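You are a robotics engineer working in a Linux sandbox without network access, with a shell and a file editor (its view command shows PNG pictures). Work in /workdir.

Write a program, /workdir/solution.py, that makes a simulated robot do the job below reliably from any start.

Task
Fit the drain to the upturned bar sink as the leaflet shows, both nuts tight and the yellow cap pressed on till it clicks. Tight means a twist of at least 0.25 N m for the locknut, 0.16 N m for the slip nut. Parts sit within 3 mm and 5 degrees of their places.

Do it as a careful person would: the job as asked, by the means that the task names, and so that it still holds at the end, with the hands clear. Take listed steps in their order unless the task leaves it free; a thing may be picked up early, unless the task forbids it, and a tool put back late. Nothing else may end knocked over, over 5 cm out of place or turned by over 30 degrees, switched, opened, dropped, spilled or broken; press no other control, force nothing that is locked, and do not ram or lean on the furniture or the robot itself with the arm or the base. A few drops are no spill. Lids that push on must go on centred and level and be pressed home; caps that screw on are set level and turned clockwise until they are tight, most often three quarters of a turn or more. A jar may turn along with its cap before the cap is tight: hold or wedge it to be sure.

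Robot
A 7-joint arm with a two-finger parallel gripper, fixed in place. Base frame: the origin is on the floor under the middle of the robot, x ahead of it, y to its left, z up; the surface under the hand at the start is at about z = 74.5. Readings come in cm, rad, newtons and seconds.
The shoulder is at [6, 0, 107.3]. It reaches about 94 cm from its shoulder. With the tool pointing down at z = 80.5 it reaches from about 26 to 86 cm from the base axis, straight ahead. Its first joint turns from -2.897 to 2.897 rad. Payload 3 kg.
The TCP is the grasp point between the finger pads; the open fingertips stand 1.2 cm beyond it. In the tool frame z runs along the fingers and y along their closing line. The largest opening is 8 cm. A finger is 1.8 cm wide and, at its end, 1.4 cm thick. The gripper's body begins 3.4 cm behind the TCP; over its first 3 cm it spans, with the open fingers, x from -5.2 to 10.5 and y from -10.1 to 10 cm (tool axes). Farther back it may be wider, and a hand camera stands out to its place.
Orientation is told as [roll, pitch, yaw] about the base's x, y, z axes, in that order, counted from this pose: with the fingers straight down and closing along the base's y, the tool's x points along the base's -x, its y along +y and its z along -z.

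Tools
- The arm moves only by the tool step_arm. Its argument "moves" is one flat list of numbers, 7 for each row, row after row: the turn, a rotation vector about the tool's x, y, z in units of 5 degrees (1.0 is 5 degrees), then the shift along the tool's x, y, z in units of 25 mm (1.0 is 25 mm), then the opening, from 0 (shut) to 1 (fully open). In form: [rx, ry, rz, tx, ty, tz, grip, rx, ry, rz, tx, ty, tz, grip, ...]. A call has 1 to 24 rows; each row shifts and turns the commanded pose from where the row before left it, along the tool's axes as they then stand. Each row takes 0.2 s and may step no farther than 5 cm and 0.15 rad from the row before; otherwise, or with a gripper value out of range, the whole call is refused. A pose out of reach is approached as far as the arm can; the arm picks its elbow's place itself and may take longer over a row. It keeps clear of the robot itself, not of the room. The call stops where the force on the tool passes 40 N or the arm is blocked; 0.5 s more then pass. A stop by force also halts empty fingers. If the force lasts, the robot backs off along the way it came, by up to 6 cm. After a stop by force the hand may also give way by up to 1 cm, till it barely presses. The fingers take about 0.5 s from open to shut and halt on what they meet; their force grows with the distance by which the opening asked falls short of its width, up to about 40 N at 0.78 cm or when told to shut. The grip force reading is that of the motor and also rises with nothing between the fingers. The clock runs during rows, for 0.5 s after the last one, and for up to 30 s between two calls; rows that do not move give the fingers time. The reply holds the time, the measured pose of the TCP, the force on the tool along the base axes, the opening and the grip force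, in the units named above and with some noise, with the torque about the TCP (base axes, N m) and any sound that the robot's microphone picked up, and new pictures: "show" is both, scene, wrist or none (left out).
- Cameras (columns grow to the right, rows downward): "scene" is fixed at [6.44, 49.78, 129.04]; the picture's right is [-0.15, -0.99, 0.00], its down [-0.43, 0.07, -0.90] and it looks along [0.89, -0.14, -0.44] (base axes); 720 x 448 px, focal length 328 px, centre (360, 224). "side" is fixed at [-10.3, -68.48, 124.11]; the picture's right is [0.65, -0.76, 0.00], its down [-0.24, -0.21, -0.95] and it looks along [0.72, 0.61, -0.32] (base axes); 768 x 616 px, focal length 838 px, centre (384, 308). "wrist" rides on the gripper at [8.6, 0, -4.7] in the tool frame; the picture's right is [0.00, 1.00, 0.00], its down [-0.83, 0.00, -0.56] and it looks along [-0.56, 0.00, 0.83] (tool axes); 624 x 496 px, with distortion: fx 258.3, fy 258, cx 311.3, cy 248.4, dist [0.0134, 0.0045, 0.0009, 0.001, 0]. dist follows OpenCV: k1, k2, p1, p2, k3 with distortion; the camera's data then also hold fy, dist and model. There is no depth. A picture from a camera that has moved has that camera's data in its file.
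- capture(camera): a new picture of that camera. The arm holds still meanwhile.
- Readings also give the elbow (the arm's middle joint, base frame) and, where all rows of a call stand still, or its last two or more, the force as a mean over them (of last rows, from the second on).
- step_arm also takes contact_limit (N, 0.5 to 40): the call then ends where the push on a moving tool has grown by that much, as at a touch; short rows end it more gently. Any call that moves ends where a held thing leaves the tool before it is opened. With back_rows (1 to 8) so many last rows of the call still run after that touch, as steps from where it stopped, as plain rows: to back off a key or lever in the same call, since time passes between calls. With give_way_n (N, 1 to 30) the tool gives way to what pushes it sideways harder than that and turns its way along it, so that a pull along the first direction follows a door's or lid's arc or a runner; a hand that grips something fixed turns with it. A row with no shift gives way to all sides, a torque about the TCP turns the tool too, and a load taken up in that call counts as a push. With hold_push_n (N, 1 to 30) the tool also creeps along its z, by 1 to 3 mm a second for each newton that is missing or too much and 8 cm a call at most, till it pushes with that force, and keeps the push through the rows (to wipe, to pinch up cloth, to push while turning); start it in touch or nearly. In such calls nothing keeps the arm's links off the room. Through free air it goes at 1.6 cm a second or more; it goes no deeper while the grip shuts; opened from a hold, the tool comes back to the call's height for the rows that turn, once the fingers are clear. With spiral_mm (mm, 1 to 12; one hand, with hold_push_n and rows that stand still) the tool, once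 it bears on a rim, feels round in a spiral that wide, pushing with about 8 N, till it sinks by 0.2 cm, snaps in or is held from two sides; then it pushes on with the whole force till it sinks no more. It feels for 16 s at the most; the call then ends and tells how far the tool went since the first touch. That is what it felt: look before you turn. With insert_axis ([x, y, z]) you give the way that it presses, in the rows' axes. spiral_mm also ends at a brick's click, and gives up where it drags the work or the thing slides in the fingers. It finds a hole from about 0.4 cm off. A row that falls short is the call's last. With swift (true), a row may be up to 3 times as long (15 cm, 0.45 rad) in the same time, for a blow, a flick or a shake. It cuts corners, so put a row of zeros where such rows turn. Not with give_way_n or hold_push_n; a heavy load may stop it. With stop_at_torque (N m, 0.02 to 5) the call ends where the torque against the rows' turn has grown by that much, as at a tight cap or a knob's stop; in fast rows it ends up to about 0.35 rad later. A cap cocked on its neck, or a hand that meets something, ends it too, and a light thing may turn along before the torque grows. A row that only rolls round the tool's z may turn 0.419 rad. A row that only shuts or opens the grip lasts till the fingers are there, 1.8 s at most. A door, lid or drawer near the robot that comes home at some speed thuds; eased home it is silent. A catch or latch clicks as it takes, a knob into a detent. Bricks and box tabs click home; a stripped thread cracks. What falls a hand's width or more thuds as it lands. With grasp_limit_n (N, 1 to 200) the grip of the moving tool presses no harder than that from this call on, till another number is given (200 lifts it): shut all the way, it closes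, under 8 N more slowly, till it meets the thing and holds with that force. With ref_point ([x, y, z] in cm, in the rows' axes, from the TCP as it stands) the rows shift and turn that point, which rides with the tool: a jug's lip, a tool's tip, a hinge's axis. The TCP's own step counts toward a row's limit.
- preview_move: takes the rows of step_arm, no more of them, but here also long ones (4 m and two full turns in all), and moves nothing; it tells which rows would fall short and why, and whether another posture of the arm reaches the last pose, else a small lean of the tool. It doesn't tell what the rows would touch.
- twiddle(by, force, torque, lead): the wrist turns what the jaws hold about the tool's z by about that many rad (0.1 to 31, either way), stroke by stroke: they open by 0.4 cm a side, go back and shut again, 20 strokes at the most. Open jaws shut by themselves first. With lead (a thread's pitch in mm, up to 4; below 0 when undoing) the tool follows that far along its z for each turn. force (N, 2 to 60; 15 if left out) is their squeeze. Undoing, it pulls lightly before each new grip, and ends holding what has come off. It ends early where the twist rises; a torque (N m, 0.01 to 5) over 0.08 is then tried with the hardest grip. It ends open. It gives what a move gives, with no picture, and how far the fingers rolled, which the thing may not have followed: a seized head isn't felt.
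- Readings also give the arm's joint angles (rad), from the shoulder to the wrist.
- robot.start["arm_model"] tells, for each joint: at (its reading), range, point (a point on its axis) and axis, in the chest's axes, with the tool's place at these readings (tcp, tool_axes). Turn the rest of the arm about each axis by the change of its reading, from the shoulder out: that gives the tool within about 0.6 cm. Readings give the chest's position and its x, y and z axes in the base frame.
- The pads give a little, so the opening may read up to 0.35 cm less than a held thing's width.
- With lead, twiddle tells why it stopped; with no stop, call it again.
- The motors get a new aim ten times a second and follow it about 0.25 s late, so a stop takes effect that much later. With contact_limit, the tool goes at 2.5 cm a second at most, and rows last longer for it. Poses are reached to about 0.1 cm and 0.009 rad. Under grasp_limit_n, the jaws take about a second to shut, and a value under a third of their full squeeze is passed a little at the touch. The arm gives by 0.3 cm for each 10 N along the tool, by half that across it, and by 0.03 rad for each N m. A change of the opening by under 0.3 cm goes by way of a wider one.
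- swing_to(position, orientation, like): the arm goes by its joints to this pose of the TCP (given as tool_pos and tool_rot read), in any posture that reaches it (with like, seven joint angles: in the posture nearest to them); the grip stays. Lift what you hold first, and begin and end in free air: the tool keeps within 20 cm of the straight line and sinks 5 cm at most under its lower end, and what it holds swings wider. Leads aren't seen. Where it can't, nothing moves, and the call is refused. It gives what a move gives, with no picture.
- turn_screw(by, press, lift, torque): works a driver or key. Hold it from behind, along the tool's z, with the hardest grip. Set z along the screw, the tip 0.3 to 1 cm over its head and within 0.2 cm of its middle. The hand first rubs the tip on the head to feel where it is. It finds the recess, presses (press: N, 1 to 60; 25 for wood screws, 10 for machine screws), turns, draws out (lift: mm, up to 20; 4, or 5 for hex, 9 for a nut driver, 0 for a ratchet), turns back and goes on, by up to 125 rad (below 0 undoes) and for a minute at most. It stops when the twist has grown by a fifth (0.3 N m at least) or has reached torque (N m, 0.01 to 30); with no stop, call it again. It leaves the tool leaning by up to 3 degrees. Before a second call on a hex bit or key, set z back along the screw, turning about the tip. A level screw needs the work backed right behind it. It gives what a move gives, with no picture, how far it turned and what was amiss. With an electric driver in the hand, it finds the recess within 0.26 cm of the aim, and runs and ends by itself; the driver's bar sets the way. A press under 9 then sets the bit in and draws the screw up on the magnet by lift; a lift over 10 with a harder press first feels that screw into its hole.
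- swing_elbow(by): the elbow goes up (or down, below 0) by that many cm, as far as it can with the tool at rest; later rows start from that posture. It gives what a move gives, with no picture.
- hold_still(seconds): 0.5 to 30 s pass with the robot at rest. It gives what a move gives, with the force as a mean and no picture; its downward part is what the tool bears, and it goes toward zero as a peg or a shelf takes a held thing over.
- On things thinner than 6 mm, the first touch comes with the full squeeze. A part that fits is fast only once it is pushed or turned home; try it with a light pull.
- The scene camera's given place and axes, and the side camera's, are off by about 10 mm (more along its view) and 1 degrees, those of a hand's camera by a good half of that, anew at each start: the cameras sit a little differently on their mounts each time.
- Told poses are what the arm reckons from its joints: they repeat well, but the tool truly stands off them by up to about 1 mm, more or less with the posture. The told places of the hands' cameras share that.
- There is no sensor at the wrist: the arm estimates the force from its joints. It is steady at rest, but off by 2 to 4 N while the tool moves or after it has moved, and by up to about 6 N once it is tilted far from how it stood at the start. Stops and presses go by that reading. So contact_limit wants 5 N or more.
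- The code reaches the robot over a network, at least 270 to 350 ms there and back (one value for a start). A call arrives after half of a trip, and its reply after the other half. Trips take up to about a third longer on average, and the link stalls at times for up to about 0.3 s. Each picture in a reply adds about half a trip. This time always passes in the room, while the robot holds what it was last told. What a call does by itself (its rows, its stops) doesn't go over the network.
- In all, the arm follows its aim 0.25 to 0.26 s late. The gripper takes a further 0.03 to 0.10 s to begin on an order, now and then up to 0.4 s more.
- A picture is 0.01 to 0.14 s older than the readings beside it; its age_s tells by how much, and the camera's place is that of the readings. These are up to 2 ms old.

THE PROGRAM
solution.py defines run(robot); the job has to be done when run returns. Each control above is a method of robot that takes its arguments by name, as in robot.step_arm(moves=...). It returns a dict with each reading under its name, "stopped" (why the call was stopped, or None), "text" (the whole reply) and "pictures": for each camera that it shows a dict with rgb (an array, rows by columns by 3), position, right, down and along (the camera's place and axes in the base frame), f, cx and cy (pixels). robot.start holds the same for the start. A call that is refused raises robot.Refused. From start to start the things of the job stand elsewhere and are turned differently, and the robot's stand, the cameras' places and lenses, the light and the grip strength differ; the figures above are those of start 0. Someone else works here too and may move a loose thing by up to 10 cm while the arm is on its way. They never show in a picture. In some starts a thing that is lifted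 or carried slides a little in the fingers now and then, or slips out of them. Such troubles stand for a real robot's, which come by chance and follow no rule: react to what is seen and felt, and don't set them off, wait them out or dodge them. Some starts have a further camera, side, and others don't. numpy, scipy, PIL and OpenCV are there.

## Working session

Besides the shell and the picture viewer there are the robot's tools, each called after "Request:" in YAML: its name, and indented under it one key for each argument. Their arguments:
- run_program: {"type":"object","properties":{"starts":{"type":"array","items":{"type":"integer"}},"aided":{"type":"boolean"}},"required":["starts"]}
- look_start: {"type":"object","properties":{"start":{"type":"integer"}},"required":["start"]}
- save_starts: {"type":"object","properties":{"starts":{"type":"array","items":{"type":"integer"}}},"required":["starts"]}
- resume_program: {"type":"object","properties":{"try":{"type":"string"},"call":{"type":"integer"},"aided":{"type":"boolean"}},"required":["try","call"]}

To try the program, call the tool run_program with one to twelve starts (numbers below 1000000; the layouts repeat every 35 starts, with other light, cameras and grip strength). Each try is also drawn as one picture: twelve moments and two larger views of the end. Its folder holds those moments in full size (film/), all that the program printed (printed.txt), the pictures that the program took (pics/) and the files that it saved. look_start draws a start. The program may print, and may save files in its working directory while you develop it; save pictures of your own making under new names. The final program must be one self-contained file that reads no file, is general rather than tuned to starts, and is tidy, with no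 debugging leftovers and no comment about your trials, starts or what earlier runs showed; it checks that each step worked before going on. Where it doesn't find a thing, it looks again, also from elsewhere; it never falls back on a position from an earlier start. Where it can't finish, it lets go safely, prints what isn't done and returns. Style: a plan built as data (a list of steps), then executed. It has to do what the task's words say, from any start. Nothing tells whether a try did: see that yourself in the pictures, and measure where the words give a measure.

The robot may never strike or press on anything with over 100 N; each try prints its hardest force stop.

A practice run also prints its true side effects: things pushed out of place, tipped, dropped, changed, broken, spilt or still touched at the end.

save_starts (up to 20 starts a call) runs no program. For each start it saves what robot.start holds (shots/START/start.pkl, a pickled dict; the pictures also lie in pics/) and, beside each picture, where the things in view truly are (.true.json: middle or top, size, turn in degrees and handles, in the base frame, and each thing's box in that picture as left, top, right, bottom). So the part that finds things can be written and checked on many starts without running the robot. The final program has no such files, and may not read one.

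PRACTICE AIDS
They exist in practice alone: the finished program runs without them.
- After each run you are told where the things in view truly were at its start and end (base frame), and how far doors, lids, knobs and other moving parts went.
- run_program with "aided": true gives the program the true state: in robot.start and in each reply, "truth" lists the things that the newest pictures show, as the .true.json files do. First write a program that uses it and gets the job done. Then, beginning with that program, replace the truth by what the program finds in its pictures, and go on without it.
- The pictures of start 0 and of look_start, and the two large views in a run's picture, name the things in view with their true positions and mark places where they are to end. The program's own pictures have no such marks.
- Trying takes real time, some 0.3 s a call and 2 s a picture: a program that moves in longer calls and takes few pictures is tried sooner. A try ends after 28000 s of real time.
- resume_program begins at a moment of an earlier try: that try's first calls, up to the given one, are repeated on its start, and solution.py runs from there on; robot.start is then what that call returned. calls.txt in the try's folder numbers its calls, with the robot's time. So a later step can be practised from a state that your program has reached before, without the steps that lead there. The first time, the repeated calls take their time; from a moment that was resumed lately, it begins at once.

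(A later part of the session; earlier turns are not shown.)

Request:
run_program:
  starts: [60,61,62,63,64,66,67,68,69]
  aided: true

```text
start 60: the program ran to its end; ended at 1591 s after 605 calls; force stops 0; side effects: drain tail on the floor; picture: runs/041_start60/film.png
truly, at the start (base frame, cm): rubber gasket middle [30.1, 61.2, 76.6], turned -45.0 degrees; friction ring middle [36.8, 67.9, 76.6], turned -45.0 degrees; flanged washer middle [39.7, 39.6, 75.1], turned 91.0 degrees; tailpiece middle [75.6, 32.5, 78.7], turned -75.0 degrees; locknut middle [20.8, 42.6, 75.0], turned -46.0 degrees; slip nut middle [66.8, 30.4, 76.6], turned -50.0 degrees; test cap middle [63.4, 45.1, 76.5], turned 118.0 degrees
truly, at the end (base frame, cm): rubber gasket middle [48.9, 53.0, 86.6], turned -46.0 degrees; friction ring middle [48.7, 53.0, 86.9], turned -49.0 degrees; flanged washer middle [48.8, 53.1, 90.5], turned 91.0 degrees; tailpiece middle [112.6, 16.9, 1.7], turned 32.0 degrees; locknut middle [48.8, 53.0, 87.5], turned -56.0 degrees; slip nut middle [66.8, 30.4, 76.6], turned -50.0 degrees; test cap middle [57.2, 36.0, 76.5], turned 115.0 degrees; bar sink middle [48.8, 53.0, 82.9], turned -48.0 degrees; sink jig board middle [48.8, 53.0, 75.7], turned -45.0 degrees; drain leaflet middle [44.4, 94.1, 87.8], turned -43.0 degrees
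Setback (stand the tailpiece on): the part slipped out of the fingers
Setback (stand the tailpiece on): the tailpiece is no longer where it was seen
Setback (stand the tailpiece on): the tailpiece is no longer where it was seen
Setback (stand the tailpiece on): the tailpiece is no longer where it was seen
Setback (stand the tailpiece on): the tailpiece lies where the hand cannot take it
Setback (stand the tailpiece on): the tailpiece is no longer where it was seen
Setback (stand the tailpiece on): the tailpiece is no longer where it was seen
Setback (stand the tailpiece on): the tailpiece is no longer where it was seen
ABORT

start 61: the program ran to its end; ended at 1120 s after 485 calls; force stops 1, the hardest at 40 N; side effects: none; picture: runs/041_start61/film.png
truly, at the start (base frame, cm): rubber gasket middle [59.5, 27.0, 76.6], turned -90.0 degrees; friction ring middle [69.0, 27.0, 76.6], turned -90.0 degrees; flanged washer middle [68.8, -23.6, 75.9], turned -17.0 degrees; tailpiece middle [49.0, -2.2, 78.7], turned 74.0 degrees; locknut middle [68.9, 46.0, 75.0], turned -78.0 degrees; slip nut middle [65.1, -11.2, 76.6], turned -64.0 degrees; test cap middle [51.4, -16.8, 75.3], turned 67.0 degrees
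truly, at the end (base frame, cm): rubber gasket middle [66.9, 7.9, 86.6], turned -95.0 degrees; friction ring middle [67.0, 7.8, 86.9], turned -95.0 degrees; flanged washer middle [66.9, 7.9, 90.5], turned -32.0 degrees; tailpiece middle [66.9, 7.9, 94.4], turned 69.0 degrees; locknut middle [67.0, 7.9, 87.5], turned -87.0 degrees; slip nut middle [67.0, 7.9, 89.9], turned -67.0 degrees; test cap middle [66.9, 7.9, 98.3], turned 72.0 degrees; bar sink middle [67.0, 7.9, 82.9], turned -95.0 degrees; sink jig board middle [67.0, 7.9, 75.7], turned -92.0 degrees
truly, parts that move: blue mailer right front ear turns from 90 (shut) to 0 (open) degrees: -0 at the start, -0 to -0 on the way, -0 at the end
Setback (tighten the slip nut): the arm was stopped: stopped in row 3: the force on the tool passed its limit at 40 N (the readings are from after the stop); the commanded pose is now the measured one

start 62: the program ran to its end; ended at 1034 s after 455 calls; force stops 0; side effects: none; picture: runs/041_start62/film.png
truly, at the start (base frame, cm): rubber gasket middle [54.5, 17.0, 76.6], turned -90.0 degrees; friction ring middle [64.0, 17.0, 76.6], turned -90.0 degrees; flanged washer middle [74.5, -35.6, 75.1], turned -40.0 degrees; tailpiece middle [63.7, -27.0, 79.9], turned 179.0 degrees; locknut middle [58.9, 37.0, 75.0], turned 117.0 degrees; slip nut middle [68.0, -19.3, 76.6], turned -101.0 degrees; test cap middle [58.0, -37.7, 75.3], turned -29.0 degrees
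truly, at the end (base frame, cm): rubber gasket middle [62.0, -1.9, 86.6], turned -95.0 degrees; friction ring middle [62.0, -2.0, 86.9], turned -92.0 degrees; tailpiece middle [62.0, -1.9, 94.4], turned 178.0 degrees; locknut middle [62.0, -2.0, 87.5], turned 110.0 degrees; slip nut middle [62.0, -2.0, 89.9], turned -101.0 degrees; test cap middle [62.0, -1.9, 98.3], turned -31.0 degrees; bar sink middle [62.0, -2.0, 82.9], turned -93.0 degrees; sink jig board middle [62.0, -2.0, 75.7], turned -90.0 degrees

start 63: the program ran to its end; ended at 974 s after 431 calls; force stops 0; side effects: none; picture: runs/041_start63/film.png
truly, at the start (base frame, cm): rubber gasket middle [59.5, 27.0, 76.6], turned -90.0 degrees; friction ring middle [69.0, 27.0, 76.6], turned -90.0 degrees; flanged washer middle [43.7, 7.0, 75.1], turned 103.0 degrees; tailpiece middle [65.9, -7.9, 79.9], turned -109.0 degrees; locknut middle [43.1, 23.3, 75.0], turned -1.0 degrees; slip nut middle [60.9, -24.2, 76.2], turned -15.0 degrees; test cap middle [65.2, -16.6, 76.5], turned -35.0 degrees
truly, at the end (base frame, cm): rubber gasket middle [67.0, 8.0, 86.6], turned -93.0 degrees; friction ring middle [66.9, 8.1, 86.9], turned -93.0 degrees; flanged washer middle [67.0, 8.1, 90.5], turned 103.0 degrees; tailpiece middle [67.0, 8.1, 94.4], turned -109.0 degrees; locknut middle [67.0, 8.1, 87.5], turned -10.0 degrees; slip nut middle [67.0, 8.1, 89.9], turned -17.0 degrees; test cap middle [67.0, 8.1, 98.3], turned -13.0 degrees; bar sink middle [67.0, 8.1, 82.9], turned -93.0 degrees; sink jig board middle [67.0, 8.1, 75.7], turned -90.0 degrees

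start 64: the program ran to its end; ended at 1005 s after 454 calls; force stops 0; side effects: none; picture: runs/041_start64/film.png
truly, at the start (base frame, cm): rubber gasket middle [54.5, 7.0, 76.6], turned -90.0 degrees; friction ring middle [64.0, 7.0, 76.6], turned -90.0 degrees; flanged washer middle [75.4, -38.6, 76.3], turned -85.0 degrees; tailpiece middle [74.1, -27.7, 79.9], turned 158.0 degrees; locknut middle [65.8, 19.6, 76.0], turned -12.0 degrees; slip nut middle [48.6, -38.8, 76.6], turned -52.0 degrees; test cap middle [47.1, -31.0, 76.0], turned 5.0 degrees; bar sink middle [62.0, -12.0, 82.9], turned -90.0 degrees; sink jig board middle [62.0, -12.0, 75.7], turned -90.0 degrees
truly, at the end (base frame, cm): rubber gasket middle [62.0, -12.0, 86.6], turned -91.0 degrees; friction ring middle [61.9, -11.9, 86.9], turned -93.0 degrees; flanged washer middle [62.0, -12.0, 90.5], turned -87.0 degrees; tailpiece middle [62.0, -12.0, 94.4], turned 157.0 degrees; locknut middle [62.0, -12.0, 87.5], turned -24.0 degrees; slip nut middle [62.0, -12.0, 89.9], turned -56.0 degrees; test cap middle [62.0, -12.0, 98.2], turned -6.0 degrees; bar sink middle [62.0, -12.0, 82.9], turned -93.0 degrees; sink jig board middle [62.0, -12.0, 75.7], turned -90.0 degrees

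start 66: the program ran to its end; ended at 1126 s after 500 calls; force stops 0; side effects: none; picture: runs/041_start66/film.png
truly, at the start (base frame, cm): rubber gasket middle [54.5, 27.0, 76.6], turned -90.0 degrees; friction ring middle [64.0, 27.0, 76.6], turned -90.0 degrees; flanged washer middle [40.6, 7.7, 75.1], turned 154.0 degrees; tailpiece middle [40.9, -9.0, 76.2], turned 93.0 degrees; locknut middle [56.1, 38.4, 76.2], turned 37.0 degrees; slip nut middle [49.3, -18.3, 76.6], turned -144.0 degrees; test cap middle [73.7, -14.0, 76.5], turned 28.0 degrees; bar sink middle [62.0, 8.0, 82.9], turned -90.0 degrees; sink jig board middle [62.0, 8.0, 75.7], turned -90.0 degrees
truly, at the end (base frame, cm): rubber gasket middle [62.0, 8.2, 86.6], turned -97.0 degrees; friction ring middle [62.1, 8.0, 86.9], turned -94.0 degrees; flanged washer middle [62.2, 8.1, 90.5], turned 148.0 degrees; tailpiece middle [62.2, 8.2, 94.4], turned -27.0 degrees; locknut middle [62.1, 8.1, 87.5], turned 19.0 degrees; slip nut middle [62.1, 8.1, 89.9], turned -118.0 degrees; test cap middle [62.2, 8.2, 98.3], turned 57.0 degrees; bar sink middle [62.1, 8.1, 82.9], turned -94.0 degrees; sink jig board middle [62.1, 8.1, 75.7], turned -91.0 degrees
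truly, parts that move: blue mailer right front ear turns from 90 (shut) to 0 (open) degrees: -0 at the start, -0 to -0 on the way, -0 at the end

start 67: the program ran to its end; ended at 972 s after 412 calls; force stops 0; side effects: none; picture: runs/041_start67/film.png
truly, at the start (base frame, cm): rubber gasket middle [54.5, 22.0, 76.6], turned -90.0 degrees; friction ring middle [64.0, 22.0, 76.6], turned -90.0 degrees; flanged washer middle [50.0, -26.6, 76.3], turned -85.0 degrees; tailpiece middle [45.4, -7.5, 78.7], turned 94.0 degrees; locknut middle [63.2, 33.8, 76.2], turned 97.0 degrees; slip nut middle [44.3, 4.9, 75.4], turned 83.0 degrees; test cap middle [44.6, -14.2, 75.3], turned 118.0 degrees; bar sink middle [62.0, 3.0, 82.9], turned -90.0 degrees; sink jig board middle [62.0, 3.0, 75.7], turned -90.0 degrees
truly, at the end (base frame, cm): rubber gasket middle [62.1, 2.8, 86.6], turned -91.0 degrees; friction ring middle [61.9, 2.9, 86.9], turned -94.0 degrees; flanged washer middle [62.0, 2.9, 90.5], turned -86.0 degrees; tailpiece middle [62.0, 2.9, 94.4], turned 94.0 degrees; locknut middle [62.0, 2.8, 87.5], turned 77.0 degrees; slip nut middle [62.0, 2.8, 89.9], turned 99.0 degrees; test cap middle [62.0, 2.9, 98.3], turned 118.0 degrees; bar sink middle [62.0, 2.8, 82.9], turned -93.0 degrees; sink jig board middle [62.0, 2.8, 75.7], turned -91.0 degrees

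start 68: the program ran to its end; ended at 1051 s after 449 calls; force stops 1, the hardest at 40 N; side effects: drain slip is still touched; picture: runs/041_start68/film.png
truly, at the start (base frame, cm): rubber gasket middle [30.1, 61.2, 76.6], turned -45.0 degrees; friction ring middle [36.8, 67.9, 76.6], turned -45.0 degrees; flanged washer middle [64.3, 36.7, 76.3], turned -33.0 degrees; tailpiece middle [72.1, 46.3, 79.9], turned 102.0 degrees; locknut middle [26.4, 73.9, 76.2], turned -130.0 degrees; slip nut middle [72.8, 30.7, 76.1], turned 86.0 degrees; test cap middle [69.6, 23.2, 75.3], turned -57.0 degrees
truly, at the end (base frame, cm): rubber gasket middle [47.5, 50.3, 86.6], turned -43.0 degrees; flanged washer middle [47.4, 50.3, 90.5], turned -46.0 degrees; tailpiece middle [47.4, 50.2, 94.4], turned 88.0 degrees; locknut middle [47.5, 50.2, 87.5], turned -146.0 degrees; slip nut middle [47.5, 50.2, 90.0], turned -120.0 degrees; test cap middle [69.6, 23.2, 75.3], turned -57.0 degrees; bar sink middle [47.5, 50.2, 82.9], turned -47.0 degrees; sink jig board middle [47.5, 50.2, 75.7], turned -45.0 degrees; drawer jig board middle [47.0, 51.3, 54.8], turned -45.0 degrees; drain leaflet middle [48.5, 91.7, 87.8], turned -46.0 degrees
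Setback (put the locknut on): the part slipped out of the fingers
Setback (put the flanged washer on): the flanged washer is no longer where it was seen
Setback (stand the tailpiece on): the part slipped out of the fingers
Setback (tighten the slip nut): the arm was stopped: stopped in row 11: the force on the tool passed its limit at 40 N (the readings are from after the stop); the commanded pose is now the measured one
Setback (tighten the slip nut): the fingers met something beside the slip nut
Setback (tighten the slip nut): the fingers met something beside the slip nut
Setback (tighten the slip nut): the fingers met something beside the slip nut
Setback (tighten the slip nut): the fingers met something beside the slip nut
ABORT

start 69: the program ran to its end; ended at 1025 s after 471 calls; force stops 0; side effects: none; picture: runs/041_start69/film.png
truly, at the start (base frame, cm): rubber gasket middle [54.5, 22.0, 76.6], turned -90.0 degrees; friction ring middle [64.0, 22.0, 76.6], turned -90.0 degrees; flanged washer middle [49.1, -14.3, 76.3], turned -172.0 degrees; tailpiece middle [73.6, -15.1, 79.9], turned -36.0 degrees; locknut middle [62.3, 32.7, 76.2], turned -91.0 degrees; slip nut middle [64.2, -16.3, 76.6], turned -98.0 degrees; test cap middle [73.3, -26.8, 76.5], turned 80.0 degrees
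truly, at the end (base frame, cm): rubber gasket middle [62.1, 2.9, 86.6], turned -93.0 degrees; friction ring middle [62.1, 3.0, 86.9], turned -94.0 degrees; flanged washer middle [62.0, 3.0, 90.5], turned -172.0 degrees; tailpiece middle [62.0, 2.9, 94.4], turned -23.0 degrees; locknut middle [62.0, 2.9, 87.5], turned -101.0 degrees; slip nut middle [62.0, 2.9, 89.9], turned -96.0 degrees; test cap middle [62.0, 3.0, 98.3], turned 94.0 degrees; bar sink middle [62.0, 2.9, 82.9], turned -94.0 degrees; sink jig board middle [62.0, 2.9, 75.7], turned -91.0 degrees
```

```bash
cd /workdir; dev/brief runs/041_start6[018]; awk '/Done: put the flanged washer on/{f=1} f' runs/041_start60/out.txt | grep -v "sink q" | cut -c1-170 | head -90
```

```text
041_start60 fin.sink:16 fin.part:12 hav.cap:35(? cap) put.rubb:52 put.fric:29 put.lock:24 tig.lock:23 put.flan:56(wash/-12 wash) (tail !the_part_slipped_out_of_the_ ? ? ? ? ? tail/12 !the_tailpiece_is_no_longer_w tail/24 !the_tailpiece_is_no_longer_w ? ? ? ? ? ? ? tail/132 !the_tailpiece_is_no_longer_w !the_tailpiece_lies_where_the ? ? tail/72 !the_tailpiece_is_no_longer_w ? tail/-24 !the_tailpiece_is_no_longer_w ? ? ? ? ? ? tail/156 !the_tailpiece_is_no_longer_w)ABORT END sim 1590 s, cpu 420 s, pics 213
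041_start61 fin.sink:16 fin.part:12 put.rubb:52 hav.gask:19 put.fric:25 put.lock:31 tig.lock:20 put.flan:47(? wash) sta.tail:30 put.slip:31 tig.slip:159 put.cap:28 pre.clic:13 tak.clea:2 END sim 1120 s, cpu 143 s, pics 79
041_start68 fin.sink:16 fin.part:12 put.rubb:52 hav.gask:17 put.fric:31 put.lock:48(lock !the_part_slipped_out_of_the_ lock) tig.lock:19 put.flan:95(wash !the_flanged_washer_is_no_lon ? tail/12 wash/-12 wash) sta.tail:53(tail !the_part_slipped_out_of_the_ ? tail) put.slip:24 (!the_arm_was_stopped:_stopped !the_fingers_met_something_be !the_fingers_met_something_be !the_fingers_met_something_be !the_fingers_met_something_be)ABORT END sim 1050 s, cpu 130 s, pics 86
[247] ## Done: put the flanged washer on
[251] inspect tailpiece q 0.70 [75.57, 32.52, 78.77] tilt 0.0 ERR [-0.03, 0.02, 0.07] truetilt 0
[251] take tailpiece [75.57, 32.52, 81.32] slant 0 shallow False open 5.3 tooltilt 0
[253]   . step_ [75.61, 32.55, 86.32] F [-1.5, 1.2, 0.4] Tz -0.02 w 5.38
[259] recheck q 0.61 [75.55, 32.54, 81.32]
[261]   . step_ [75.6, 32.58, 81.27] F [0.6, -1.1, 1.5] Tz 0.05 w 3.15
[264]   . step_ [69.28, 39.97, 96.04] F [-1.7, 3.3, 1.3] Tz 0.13 w 0.0 stopped in row 7: the held thing left the tool; the commanded pose is now the measured one
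[264] ## Setback (stand the tailpiece on): the part slipped out of the fingers
[265]   . step_ [69.58, 39.68, 96.05] F [0.9, -0.2, 0.9] Tz -0.1 w 0.0 heard: thud
[266]   . step_ [69.57, 39.68, 96.05] F [0.9, -0.3, 1.6] Tz -0.07 w 7.98
[268] inspect tailpiece q 0.20 NONE [70.21, 40.55, 79.7] tilt 171.8 ERR [-42.39, 23.65, 78.0] truetilt 92
[272] cands tailpiece | 0.62/45 [62.02, 50.91, 87.91] tilt 100.9 ERR [-50.58, 34.01, 86.21] truetilt 92 | 0.53/21 [55.74, 50.58, 88.32] tilt 85.4 ERR [-56.86, 33.68, 86.6
[274] inspect tailpiece q 0.39 NONE [62.94, 51.79, 86.62] tilt 104.4 ERR [-49.66, 34.89, 84.92] truetilt 92
[280] inspect tailpiece q 0.43 NONE [55.68, 51.53, 88.59] tilt 68.6 ERR [-56.92, 34.63, 86.89] truetilt 92
[292] cands tailpiece | 0.61/43 [44.77, 82.87, 76.33] tilt 90.3 ERR [-67.83, 65.97, 74.63] truetilt 92
[298] inspect tailpiece q 0.48 NONE [44.94, 83.15, 75.46] tilt 84.4 ERR [-67.66, 66.25, 73.76] truetilt 92
[321] cands tailpiece | 0.47/58 [50.86, 76.89, 75.51] tilt 93.4 ERR [-61.74, 59.99, 73.81] truetilt 92 | 0.46/9 [48.1, 52.69, 92.15] tilt 6.2 ERR [-64.5, 35.79, 90.45] tr
[327] inspect tailpiece q 0.58 NONE [50.62, 77.29, 75.19] tilt 95.6 ERR [-61.98, 60.39, 73.49] truetilt 92
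[333] inspect tailpiece q 0.41 [50.01, 54.55, 93.49] tilt 25.9 ERR [-62.59, 37.65, 91.79] truetilt 92
[333] take tailpiece [50.74, 55.4, 95.78] slant 12 shallow False open 5.3 tooltilt 14
[336]   . step_ [51.7, 56.2, 100.65] F [1.3, 0.4, 0.2] Tz 0.03 w 5.38
[337] ## Setback (stand the tailpiece on): the tailpiece is no longer where it was seen
[339]   . step_ [51.7, 56.2, 100.65] F [1.8, 0.3, 0.3] Tz 0.01 w 7.98
[346] inspect tailpiece q 0.53 [49.64, 54.6, 92.97] tilt 31.2 ERR [-62.96, 37.7, 91.27] truetilt 92
[346] take tailpiece [50.55, 55.56, 95.15] slant 24 shallow False open 5.3 tooltilt 16
[348]   . step_ [50.47, 56.94, 99.89] F [2.1, 0.9, 1.4] Tz -0.1 w 5.38
[349] ## Setback (stand the tailpiece on): the tailpiece is no longer where it was seen
[351]   . step_ [50.47, 56.94, 99.89] F [2.4, 0.7, 1.4] Tz -0.09 w 7.98
[362] inspect tailpiece q 0.47 NONE [50.44, 54.39, 92.18] tilt 31.1 ERR [-62.16, 37.49, 90.48] truetilt 92
[366] cands tailpiece | 0.58/61 [46.68, 50.62, 86.97] tilt 92.2 ERR [-65.92, 33.72, 85.27] truetilt 92 | 0.51/44 [52.39, 49.23, 88.87] tilt 78.1 ERR [-60.21, 32.33, 87.17
[372] inspect tailpiece q 0.52 NONE [46.01, 51.06, 86.46] tilt 84.0 ERR [-66.59, 34.16, 84.76] truetilt 92
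[378] inspect tailpiece q 0.41 NONE [52.49, 49.14, 87.28] tilt 112.7 ERR [-60.11, 32.24, 85.58] truetilt 92
[384] inspect tailpiece q 0.40 NONE [37.43, 67.75, 80.99] tilt 20.5 ERR [-75.17, 50.85, 79.29] truetilt 92
[396] cands tailpiece | 0.61/42 [44.7, 82.82, 76.31] tilt 90.5 ERR [-67.9, 65.92, 74.61] truetilt 92
[400] inspect tailpiece q 0.48 NONE [44.66, 82.88, 74.8] tilt 86.0 ERR [-67.94, 65.98, 73.1] truetilt 92
[421]   LINKGAP 18.2 [2.86, -1.28, -1.55, 1.82, -1.78, 1.86, -0.99]
[421]   . step_ [57.23, 38.7, 96.77] F [3.1, 1.2, 0.7] Tz -0.12 w 7.98 out of reach, approached as far as the arm can: row 8 (row 8: joint 1 at its end (1 is at the shoul
[426] cands tailpiece | 0.47/11 [47.75, 53.21, 91.04] tilt 12.6 ERR [-64.85, 36.31, 89.34] truetilt 92 | 0.47/10 [49.04, 53.03, 90.77] tilt 177.5 ERR [-63.56, 36.13, 89.0
[437] inspect tailpiece q 0.52 NONE [48.4, 52.89, 93.45] tilt 21.2 ERR [-64.2, 35.99, 91.75] truetilt 92
[448] inspect tailpiece q 0.46 NONE [48.52, 53.07, 85.89] tilt 179.3 ERR [-64.08, 36.17, 84.19] truetilt 92
[459] inspect tailpiece q 0.46 [48.69, 53.13, 95.56] tilt 177.7 ERR [-63.91, 36.23, 93.86] truetilt 92
[459] take tailpiece [48.72, 53.23, 93.01] slant 132 shallow False open 5.3 tooltilt 49
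[461]   . step_ [51.89, 51.2, 96.36] F [0.3, -1.8, -0.2] Tz -0.14 w 5.38
[462] ## Setback (stand the tailpiece on): the tailpiece is no longer where it was seen
[465]   . step_ [53.07, 50.35, 97.66] F [0.6, -1.1, -1.1] Tz 0.02 w 7.98
[474] inspect tailpiece q 0.47 [49.04, 54.26, 86.63] tilt 166.0 ERR [-63.56, 37.36, 84.93] truetilt 92
[474] ## Setback (stand the tailpiece on): the tailpiece lies where the hand cannot take it
[476]   . step_ [49.61, 55.15, 106.79] F [1.4, 0.0, 0.9] Tz -0.06 w 7.98
[487] inspect tailpiece q 0.44 NONE [48.36, 54.06, 86.47] tilt 46.9 ERR [-64.24, 37.16, 84.77] truetilt 92
[491] cands tailpiece | 0.60/68 [46.66, 50.61, 86.8] tilt 92.5 ERR [-65.94, 33.71, 85.1] truetilt 92 | 0.55/62 [52.43, 49.3, 88.98] tilt 79.8 ERR [-60.17, 32.4, 87.28] tr
[497] inspect tailpiece q 0.55 NONE [46.03, 51.1, 86.52] tilt 89.3 ERR [-66.57, 34.2, 84.82] truetilt 92
[501] inspect tailpiece q 0.46 [52.44, 48.82, 87.76] tilt 89.9 ERR [-60.16, 31.92, 86.06] truetilt 92
[501] take tailpiece [54.64, 50.55, 88.5] slant 72 shallow False open 4.3 tooltilt 24
[503]   . step_ [56.67, 50.68, 93.07] F [0.9, -1.1, 1.2] Tz -0.07 w 4.37
[504] ## Setback (stand the tailpiece on): the tailpiece is no longer where it was seen
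[506]   . step_ [56.66, 50.68, 93.07] F [0.6, -1.0, 1.2] Tz -0.06 w 7.98
[510] inspect tailpiece q 0.48 NONE [52.32, 47.93, 86.65] tilt 100.2 ERR [-60.28, 31.03, 84.95] truetilt 92
[514] cands tailpiece | 0.58/59 [40.92, 48.17, 88.02] tilt 90.4 ERR [-71.68, 31.27, 86.32] truetilt 92 | 0.52/51 [52.56, 33.8, 78.3] tilt 91.2 ERR [-60.04, 16.9, 76.6] tr
[520] inspect tailpiece q 0.44 [41.71, 48.36, 87.5] tilt 91.0 ERR [-70.89, 31.46, 85.8] truetilt 92
[520] take tailpiece [39.82, 46.65, 87.46] slant -24 shallow False open 5.3 tooltilt 68
[522]   . step_ [36.09, 43.94, 89.35] F [1.2, 1.0, 0.6] Tz 0.04 w 5.38
[523] ## Setback (stand the tailpiece on): the tailpiece is no longer where it was seen
[525]   . step_ [36.09, 43.94, 89.36] F [1.3, 1.1, 0.7] Tz 0.03 w 7.98
[529] inspect tailpiece q 0.43 NONE [41.06, 48.24, 87.38] tilt 105.8 ERR [-71.54, 31.34, 85.68] truetilt 92
[533] cands tailpiece | 0.60/80 [29.64, 56.64, 78.75] tilt 96.8 ERR [-82.96, 39.74, 77.05] truetilt 92 | 0.59/62 [46.56, 50.52, 87.13] tilt 89.8 ERR [-66.04, 33.62, 85.43
[535] inspect tailpiece q 0.44 NONE [28.13, 56.89, 77.88] tilt 95.4 ERR [-84.47, 39.99, 76.18] truetilt 92
[541] inspect tailpiece q 0.52 NONE [46.05, 51.04, 86.39] tilt 84.1 ERR [-66.55, 34.14, 84.69] truetilt 92
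[547] inspect tailpiece q 0.39 NONE [30.62, 59.91, 81.17] tilt 13.5 ERR [-81.98, 43.01, 79.47] truetilt 92
[559] cands tailpiece | 0.62/46 [44.74, 82.78, 76.34] tilt 90.7 ERR [-67.86, 65.88, 74.64] truetilt 92
[563] inspect tailpiece q 0.48 NONE [44.7, 82.97, 74.52] tilt 85.7 ERR [-67.9, 66.07, 72.82] truetilt 92
[585] cands tailpiece | 0.50/78 [51.08, 76.75, 75.52] tilt 91.7 ERR [-61.52, 59.85, 73.82] truetilt 92 | 0.50/16 [47.74, 53.19, 91.58] tilt 11.4 ERR [-64.86, 36.29, 89.88
[591] inspect tailpiece q 0.52 NONE [50.58, 77.42, 75.06] tilt 86.4 ERR [-62.02, 60.52, 73.36] truetilt 92
[602] inspect tailpiece q 0.49 [48.47, 52.99, 94.01] tilt 175.0 ERR [-64.13, 36.09, 92.31] truetilt 92
[602] take tailpiece [49.11, 52.99, 92.68] slant 156 shallow False open 5.3 tooltilt 19
[604]   . step_ [50.76, 53.07, 97.3] F [2.3, -0.3, 1.4] Tz 0.09 w 5.38
[605] ## Setback (stand the tailpiece on): the tailpiece is no longer where it was seen
[605] ABORT
[605] END sim 1590 s, cpu 420 s, pics 213
```

```bash
cd /workdir; awk '/Done: put the slip nut on/{f=1} f' runs/041_start68/out.txt | cut -c1-190 | tail -42; echo; awk '/Done: put the slip nut on/{f=1} f' runs/041_start61/out.txt | grep -B12 -A8 "Setback" | cut -c1-190
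```

```text
[380]   . step_ [48.63, 52.63, 90.39] F [1.2, -1.0, 1.8] Tz 0.24 w 6.66
[382]   . step_ [49.14, 52.82, 90.42] F [1.8, 2.3, 0.7] Tz 0.16 w 4.77
[384]   . step_ [48.58, 52.61, 90.42] F [2.1, -0.2, -0.6] Tz 0.38 w 6.59
[386]   . step_ [49.11, 52.84, 90.42] F [-0.5, -0.4, 1.0] Tz -0.01 w 4.77
[388]   . step_ [48.67, 52.56, 90.33] F [1.6, -1.4, 1.4] Tz 0.31 w 6.59
[390]   . step_ [49.11, 52.86, 90.45] F [-0.1, 1.7, 0.9] Tz 0.1 w 4.74
[392]   . step_ [48.64, 52.7, 90.38] F [1.5, -1.0, 0.7] Tz 0.33 w 6.62
[394]   . step_ [49.13, 52.8, 90.34] F [0.2, -0.8, 1.0] Tz -0.09 w 4.7
[396]   . step_ [48.63, 52.65, 90.3] F [1.8, -1.4, 1.6] Tz 0.23 w 6.62
[398]   . step_ [49.17, 52.8, 90.57] F [0.6, 1.4, 2.0] Tz 0.07 w 4.74
[400]   . step_ [48.6, 52.6, 90.49] F [-0.5, -1.2, -0.6] Tz 0.22 w 6.55
[402]   . step_ [49.11, 52.84, 90.34] F [0.1, -0.5, 0.2] Tz -0.1 w 4.77
[404]   . step_ [48.67, 52.57, 90.37] F [1.6, -1.2, 2.1] Tz 0.35 w 6.59
[406]   . step_ [49.08, 52.85, 90.43] F [0.0, -1.4, 1.5] Tz -0.05 w 4.77
[408]   . step_ [48.69, 52.62, 90.34] F [1.6, -1.9, -0.7] Tz 0.22 w 6.55
[410]   . step_ [49.16, 52.84, 90.43] F [-1.0, -1.2, 1.7] Tz -0.2 w 4.74
[412]   . step_ [48.59, 52.6, 90.36] F [0.6, 0.4, 2.8] Tz 0.05 w 6.62
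[414]   . step_ [49.07, 52.87, 90.52] F [0.0, -1.6, 0.1] Tz -0.05 w 4.74
[416]   . step_ [48.57, 52.68, 90.43] F [2.6, -0.6, 0.4] Tz 0.23 w 6.62
[418]   . step_ [49.26, 52.75, 90.32] F [0.1, 0.2, 1.8] Tz 0.08 w 4.74
[420]   . step_ [48.56, 52.6, 90.43] F [0.4, -0.1, 1.3] Tz 0.08 w 6.55
[422]   . step_ [49.14, 52.84, 90.37] F [1.3, -0.5, 0.9] Tz 0.03 w 4.77
[423]   . step_ [48.01, 52.79, 90.11] F [-4.2, 0.7, 1.1] Tz 0.19 w 4.77 stopped in row 11: the force on the tool passed its limit at 40 N (the readings are from after the stop); the 
[423] ## Setback (tighten the slip nut): the arm was stopped: stopped in row 11: the force on the tool passed its limit at 40 N (the readings are from after the stop); the commanded pose is 
[428]   . step_ [48.08, 47.41, 91.83] F [0.5, 0.1, 2.3] Tz 0.16 w 7.99
[430]   . step_ [54.78, 49.49, 93.09] F [0.1, -2.1, 2.1] Tz -0.06 w 6.59
[431]   . step_ [51.87, 51.23, 91.69] F [0.3, -1.2, 1.9] Tz -0.15 w 6.59 TOUCH
[431] ## Setback (tighten the slip nut): the fingers met something beside the slip nut
[434]   . step_ [53.55, 50.31, 92.41] F [-0.1, 1.9, 1.8] Tz 0.16 w 7.99
[436]   . step_ [54.9, 49.73, 92.87] F [-0.8, -0.4, 0.4] Tz -0.23 w 6.59
[437]   . step_ [51.88, 51.35, 91.58] F [2.1, -2.2, 2.5] Tz -0.05 w 6.59 TOUCH
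[437] ## Setback (tighten the slip nut): the fingers met something beside the slip nut
[440]   . step_ [53.52, 50.49, 92.21] F [-2.0, -0.7, 1.0] Tz -0.12 w 7.99
[442]   . step_ [54.91, 49.69, 92.82] F [0.4, -1.5, 1.1] Tz -0.12 w 6.59
[443]   . step_ [51.92, 51.35, 91.55] F [1.8, -2.4, 3.2] Tz -0.18 w 6.59 TOUCH
[443] ## Setback (tighten the slip nut): the fingers met something beside the slip nut
[446]   . step_ [53.48, 50.44, 92.25] F [-0.5, 0.0, -0.3] Tz 0.02 w 7.99
[448]   . step_ [54.91, 49.7, 92.73] F [0.0, 0.4, 0.6] Tz 0.04 w 6.59
[449]   . step_ [51.96, 51.4, 91.56] F [2.1, -1.9, 1.2] Tz -0.02 w 6.59 TOUCH
[449] ## Setback (tighten the slip nut): the fingers met something beside the slip nut
[449] ABORT
[449] END sim 1050 s, cpu 130 s, pics 86

[320]   . step_ [66.57, 7.78, 90.64] F [1.4, -0.3, -1.5] Tz -0.11 w 6.55
[322]   . step_ [67.04, 7.54, 90.14] F [2.4, 0.7, -2.7] Tz 0.09 w 4.76
[324]   . step_ [66.5, 7.77, 90.08] F [2.4, 0.8, -1.1] Tz 0.01 w 6.55
[337] twists mean 0.02 [0.19, 0.06, 0.06, -0.22, 0.15, 0.07, -0.07, -0.12, 0.09, -0.18, 0.11, 0.11] grip 0.1
[338]   . step_ [66.59, 7.84, 90.36] F [1.9, -1.8, -0.9] Tz 0.13 w 6.55
[340]   . step_ [67.05, 7.5, 90.41] F [4.7, -0.7, -2.6] Tz 0.16 w 4.72
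[352] twists mean 0.00 [0.06, 0.06, 0.22, 0.01, 0.11, -0.12, 0.1, 0.07, 0.03, -0.15, -0.14, -0.2] grip 27.1
[353]   . step_ [66.55, 7.88, 90.35] F [0.4, -0.9, -2.1] Tz -0.08 w 6.63
[355]   . step_ [67.15, 7.71, 90.77] F [-1.7, 1.7, -3.2] Tz 0.08 w 4.72
[367] twists mean 0.14 [0.3, 0.2, 0.01, -0.04, 0.07, 0.03, 0.29, 0.1, 0.21, 0.13, 0.1, 0.26] grip 27.2
[368]   . step_ [66.52, 7.83, 90.32] F [1.5, -0.1, -1.0] Tz -0.09 w 6.59
[369]   . step_ [66.52, 7.52, 89.2] F [1.5, -0.6, -0.7] Tz -0.09 w 6.59 stopped in row 3: the force on the tool passed its limit at 40 N (the readings are from after the stop); the c
[369] ## Setback (tighten the slip nut): the arm was stopped: stopped in row 3: the force on the tool passed its limit at 40 N (the readings are from after the stop); the commanded pose is n
[374]   . step_ [62.06, 4.12, 91.41] F [1.0, -0.3, -0.3] Tz -0.1 w 8.0
[376]   . step_ [69.11, 1.35, 92.76] F [2.1, 1.6, -2.9] Tz 0.35 w 6.59
[378]   . step_ [67.15, 7.62, 90.34] F [2.8, -1.0, -5.0] Tz 0.45 w 6.59
[380]   . step_ [67.07, 7.61, 90.39] F [2.1, 2.0, -3.6] Tz 0.07 w 4.72
[382]   . step_ [66.51, 7.81, 90.16] F [2.3, -0.3, -1.5] Tz -0.1 w 6.59
[384]   . step_ [67.05, 7.57, 90.71] F [2.2, 0.8, -3.7] Tz 0.21 w 4.76
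[386]   . step_ [66.47, 7.78, 90.63] F [1.3, -1.5, -1.2] Tz -0.06 w 6.63
[388]   . step_ [67.11, 7.59, 90.13] F [0.4, 0.2, -3.4] Tz 0.08 w 4.76
```

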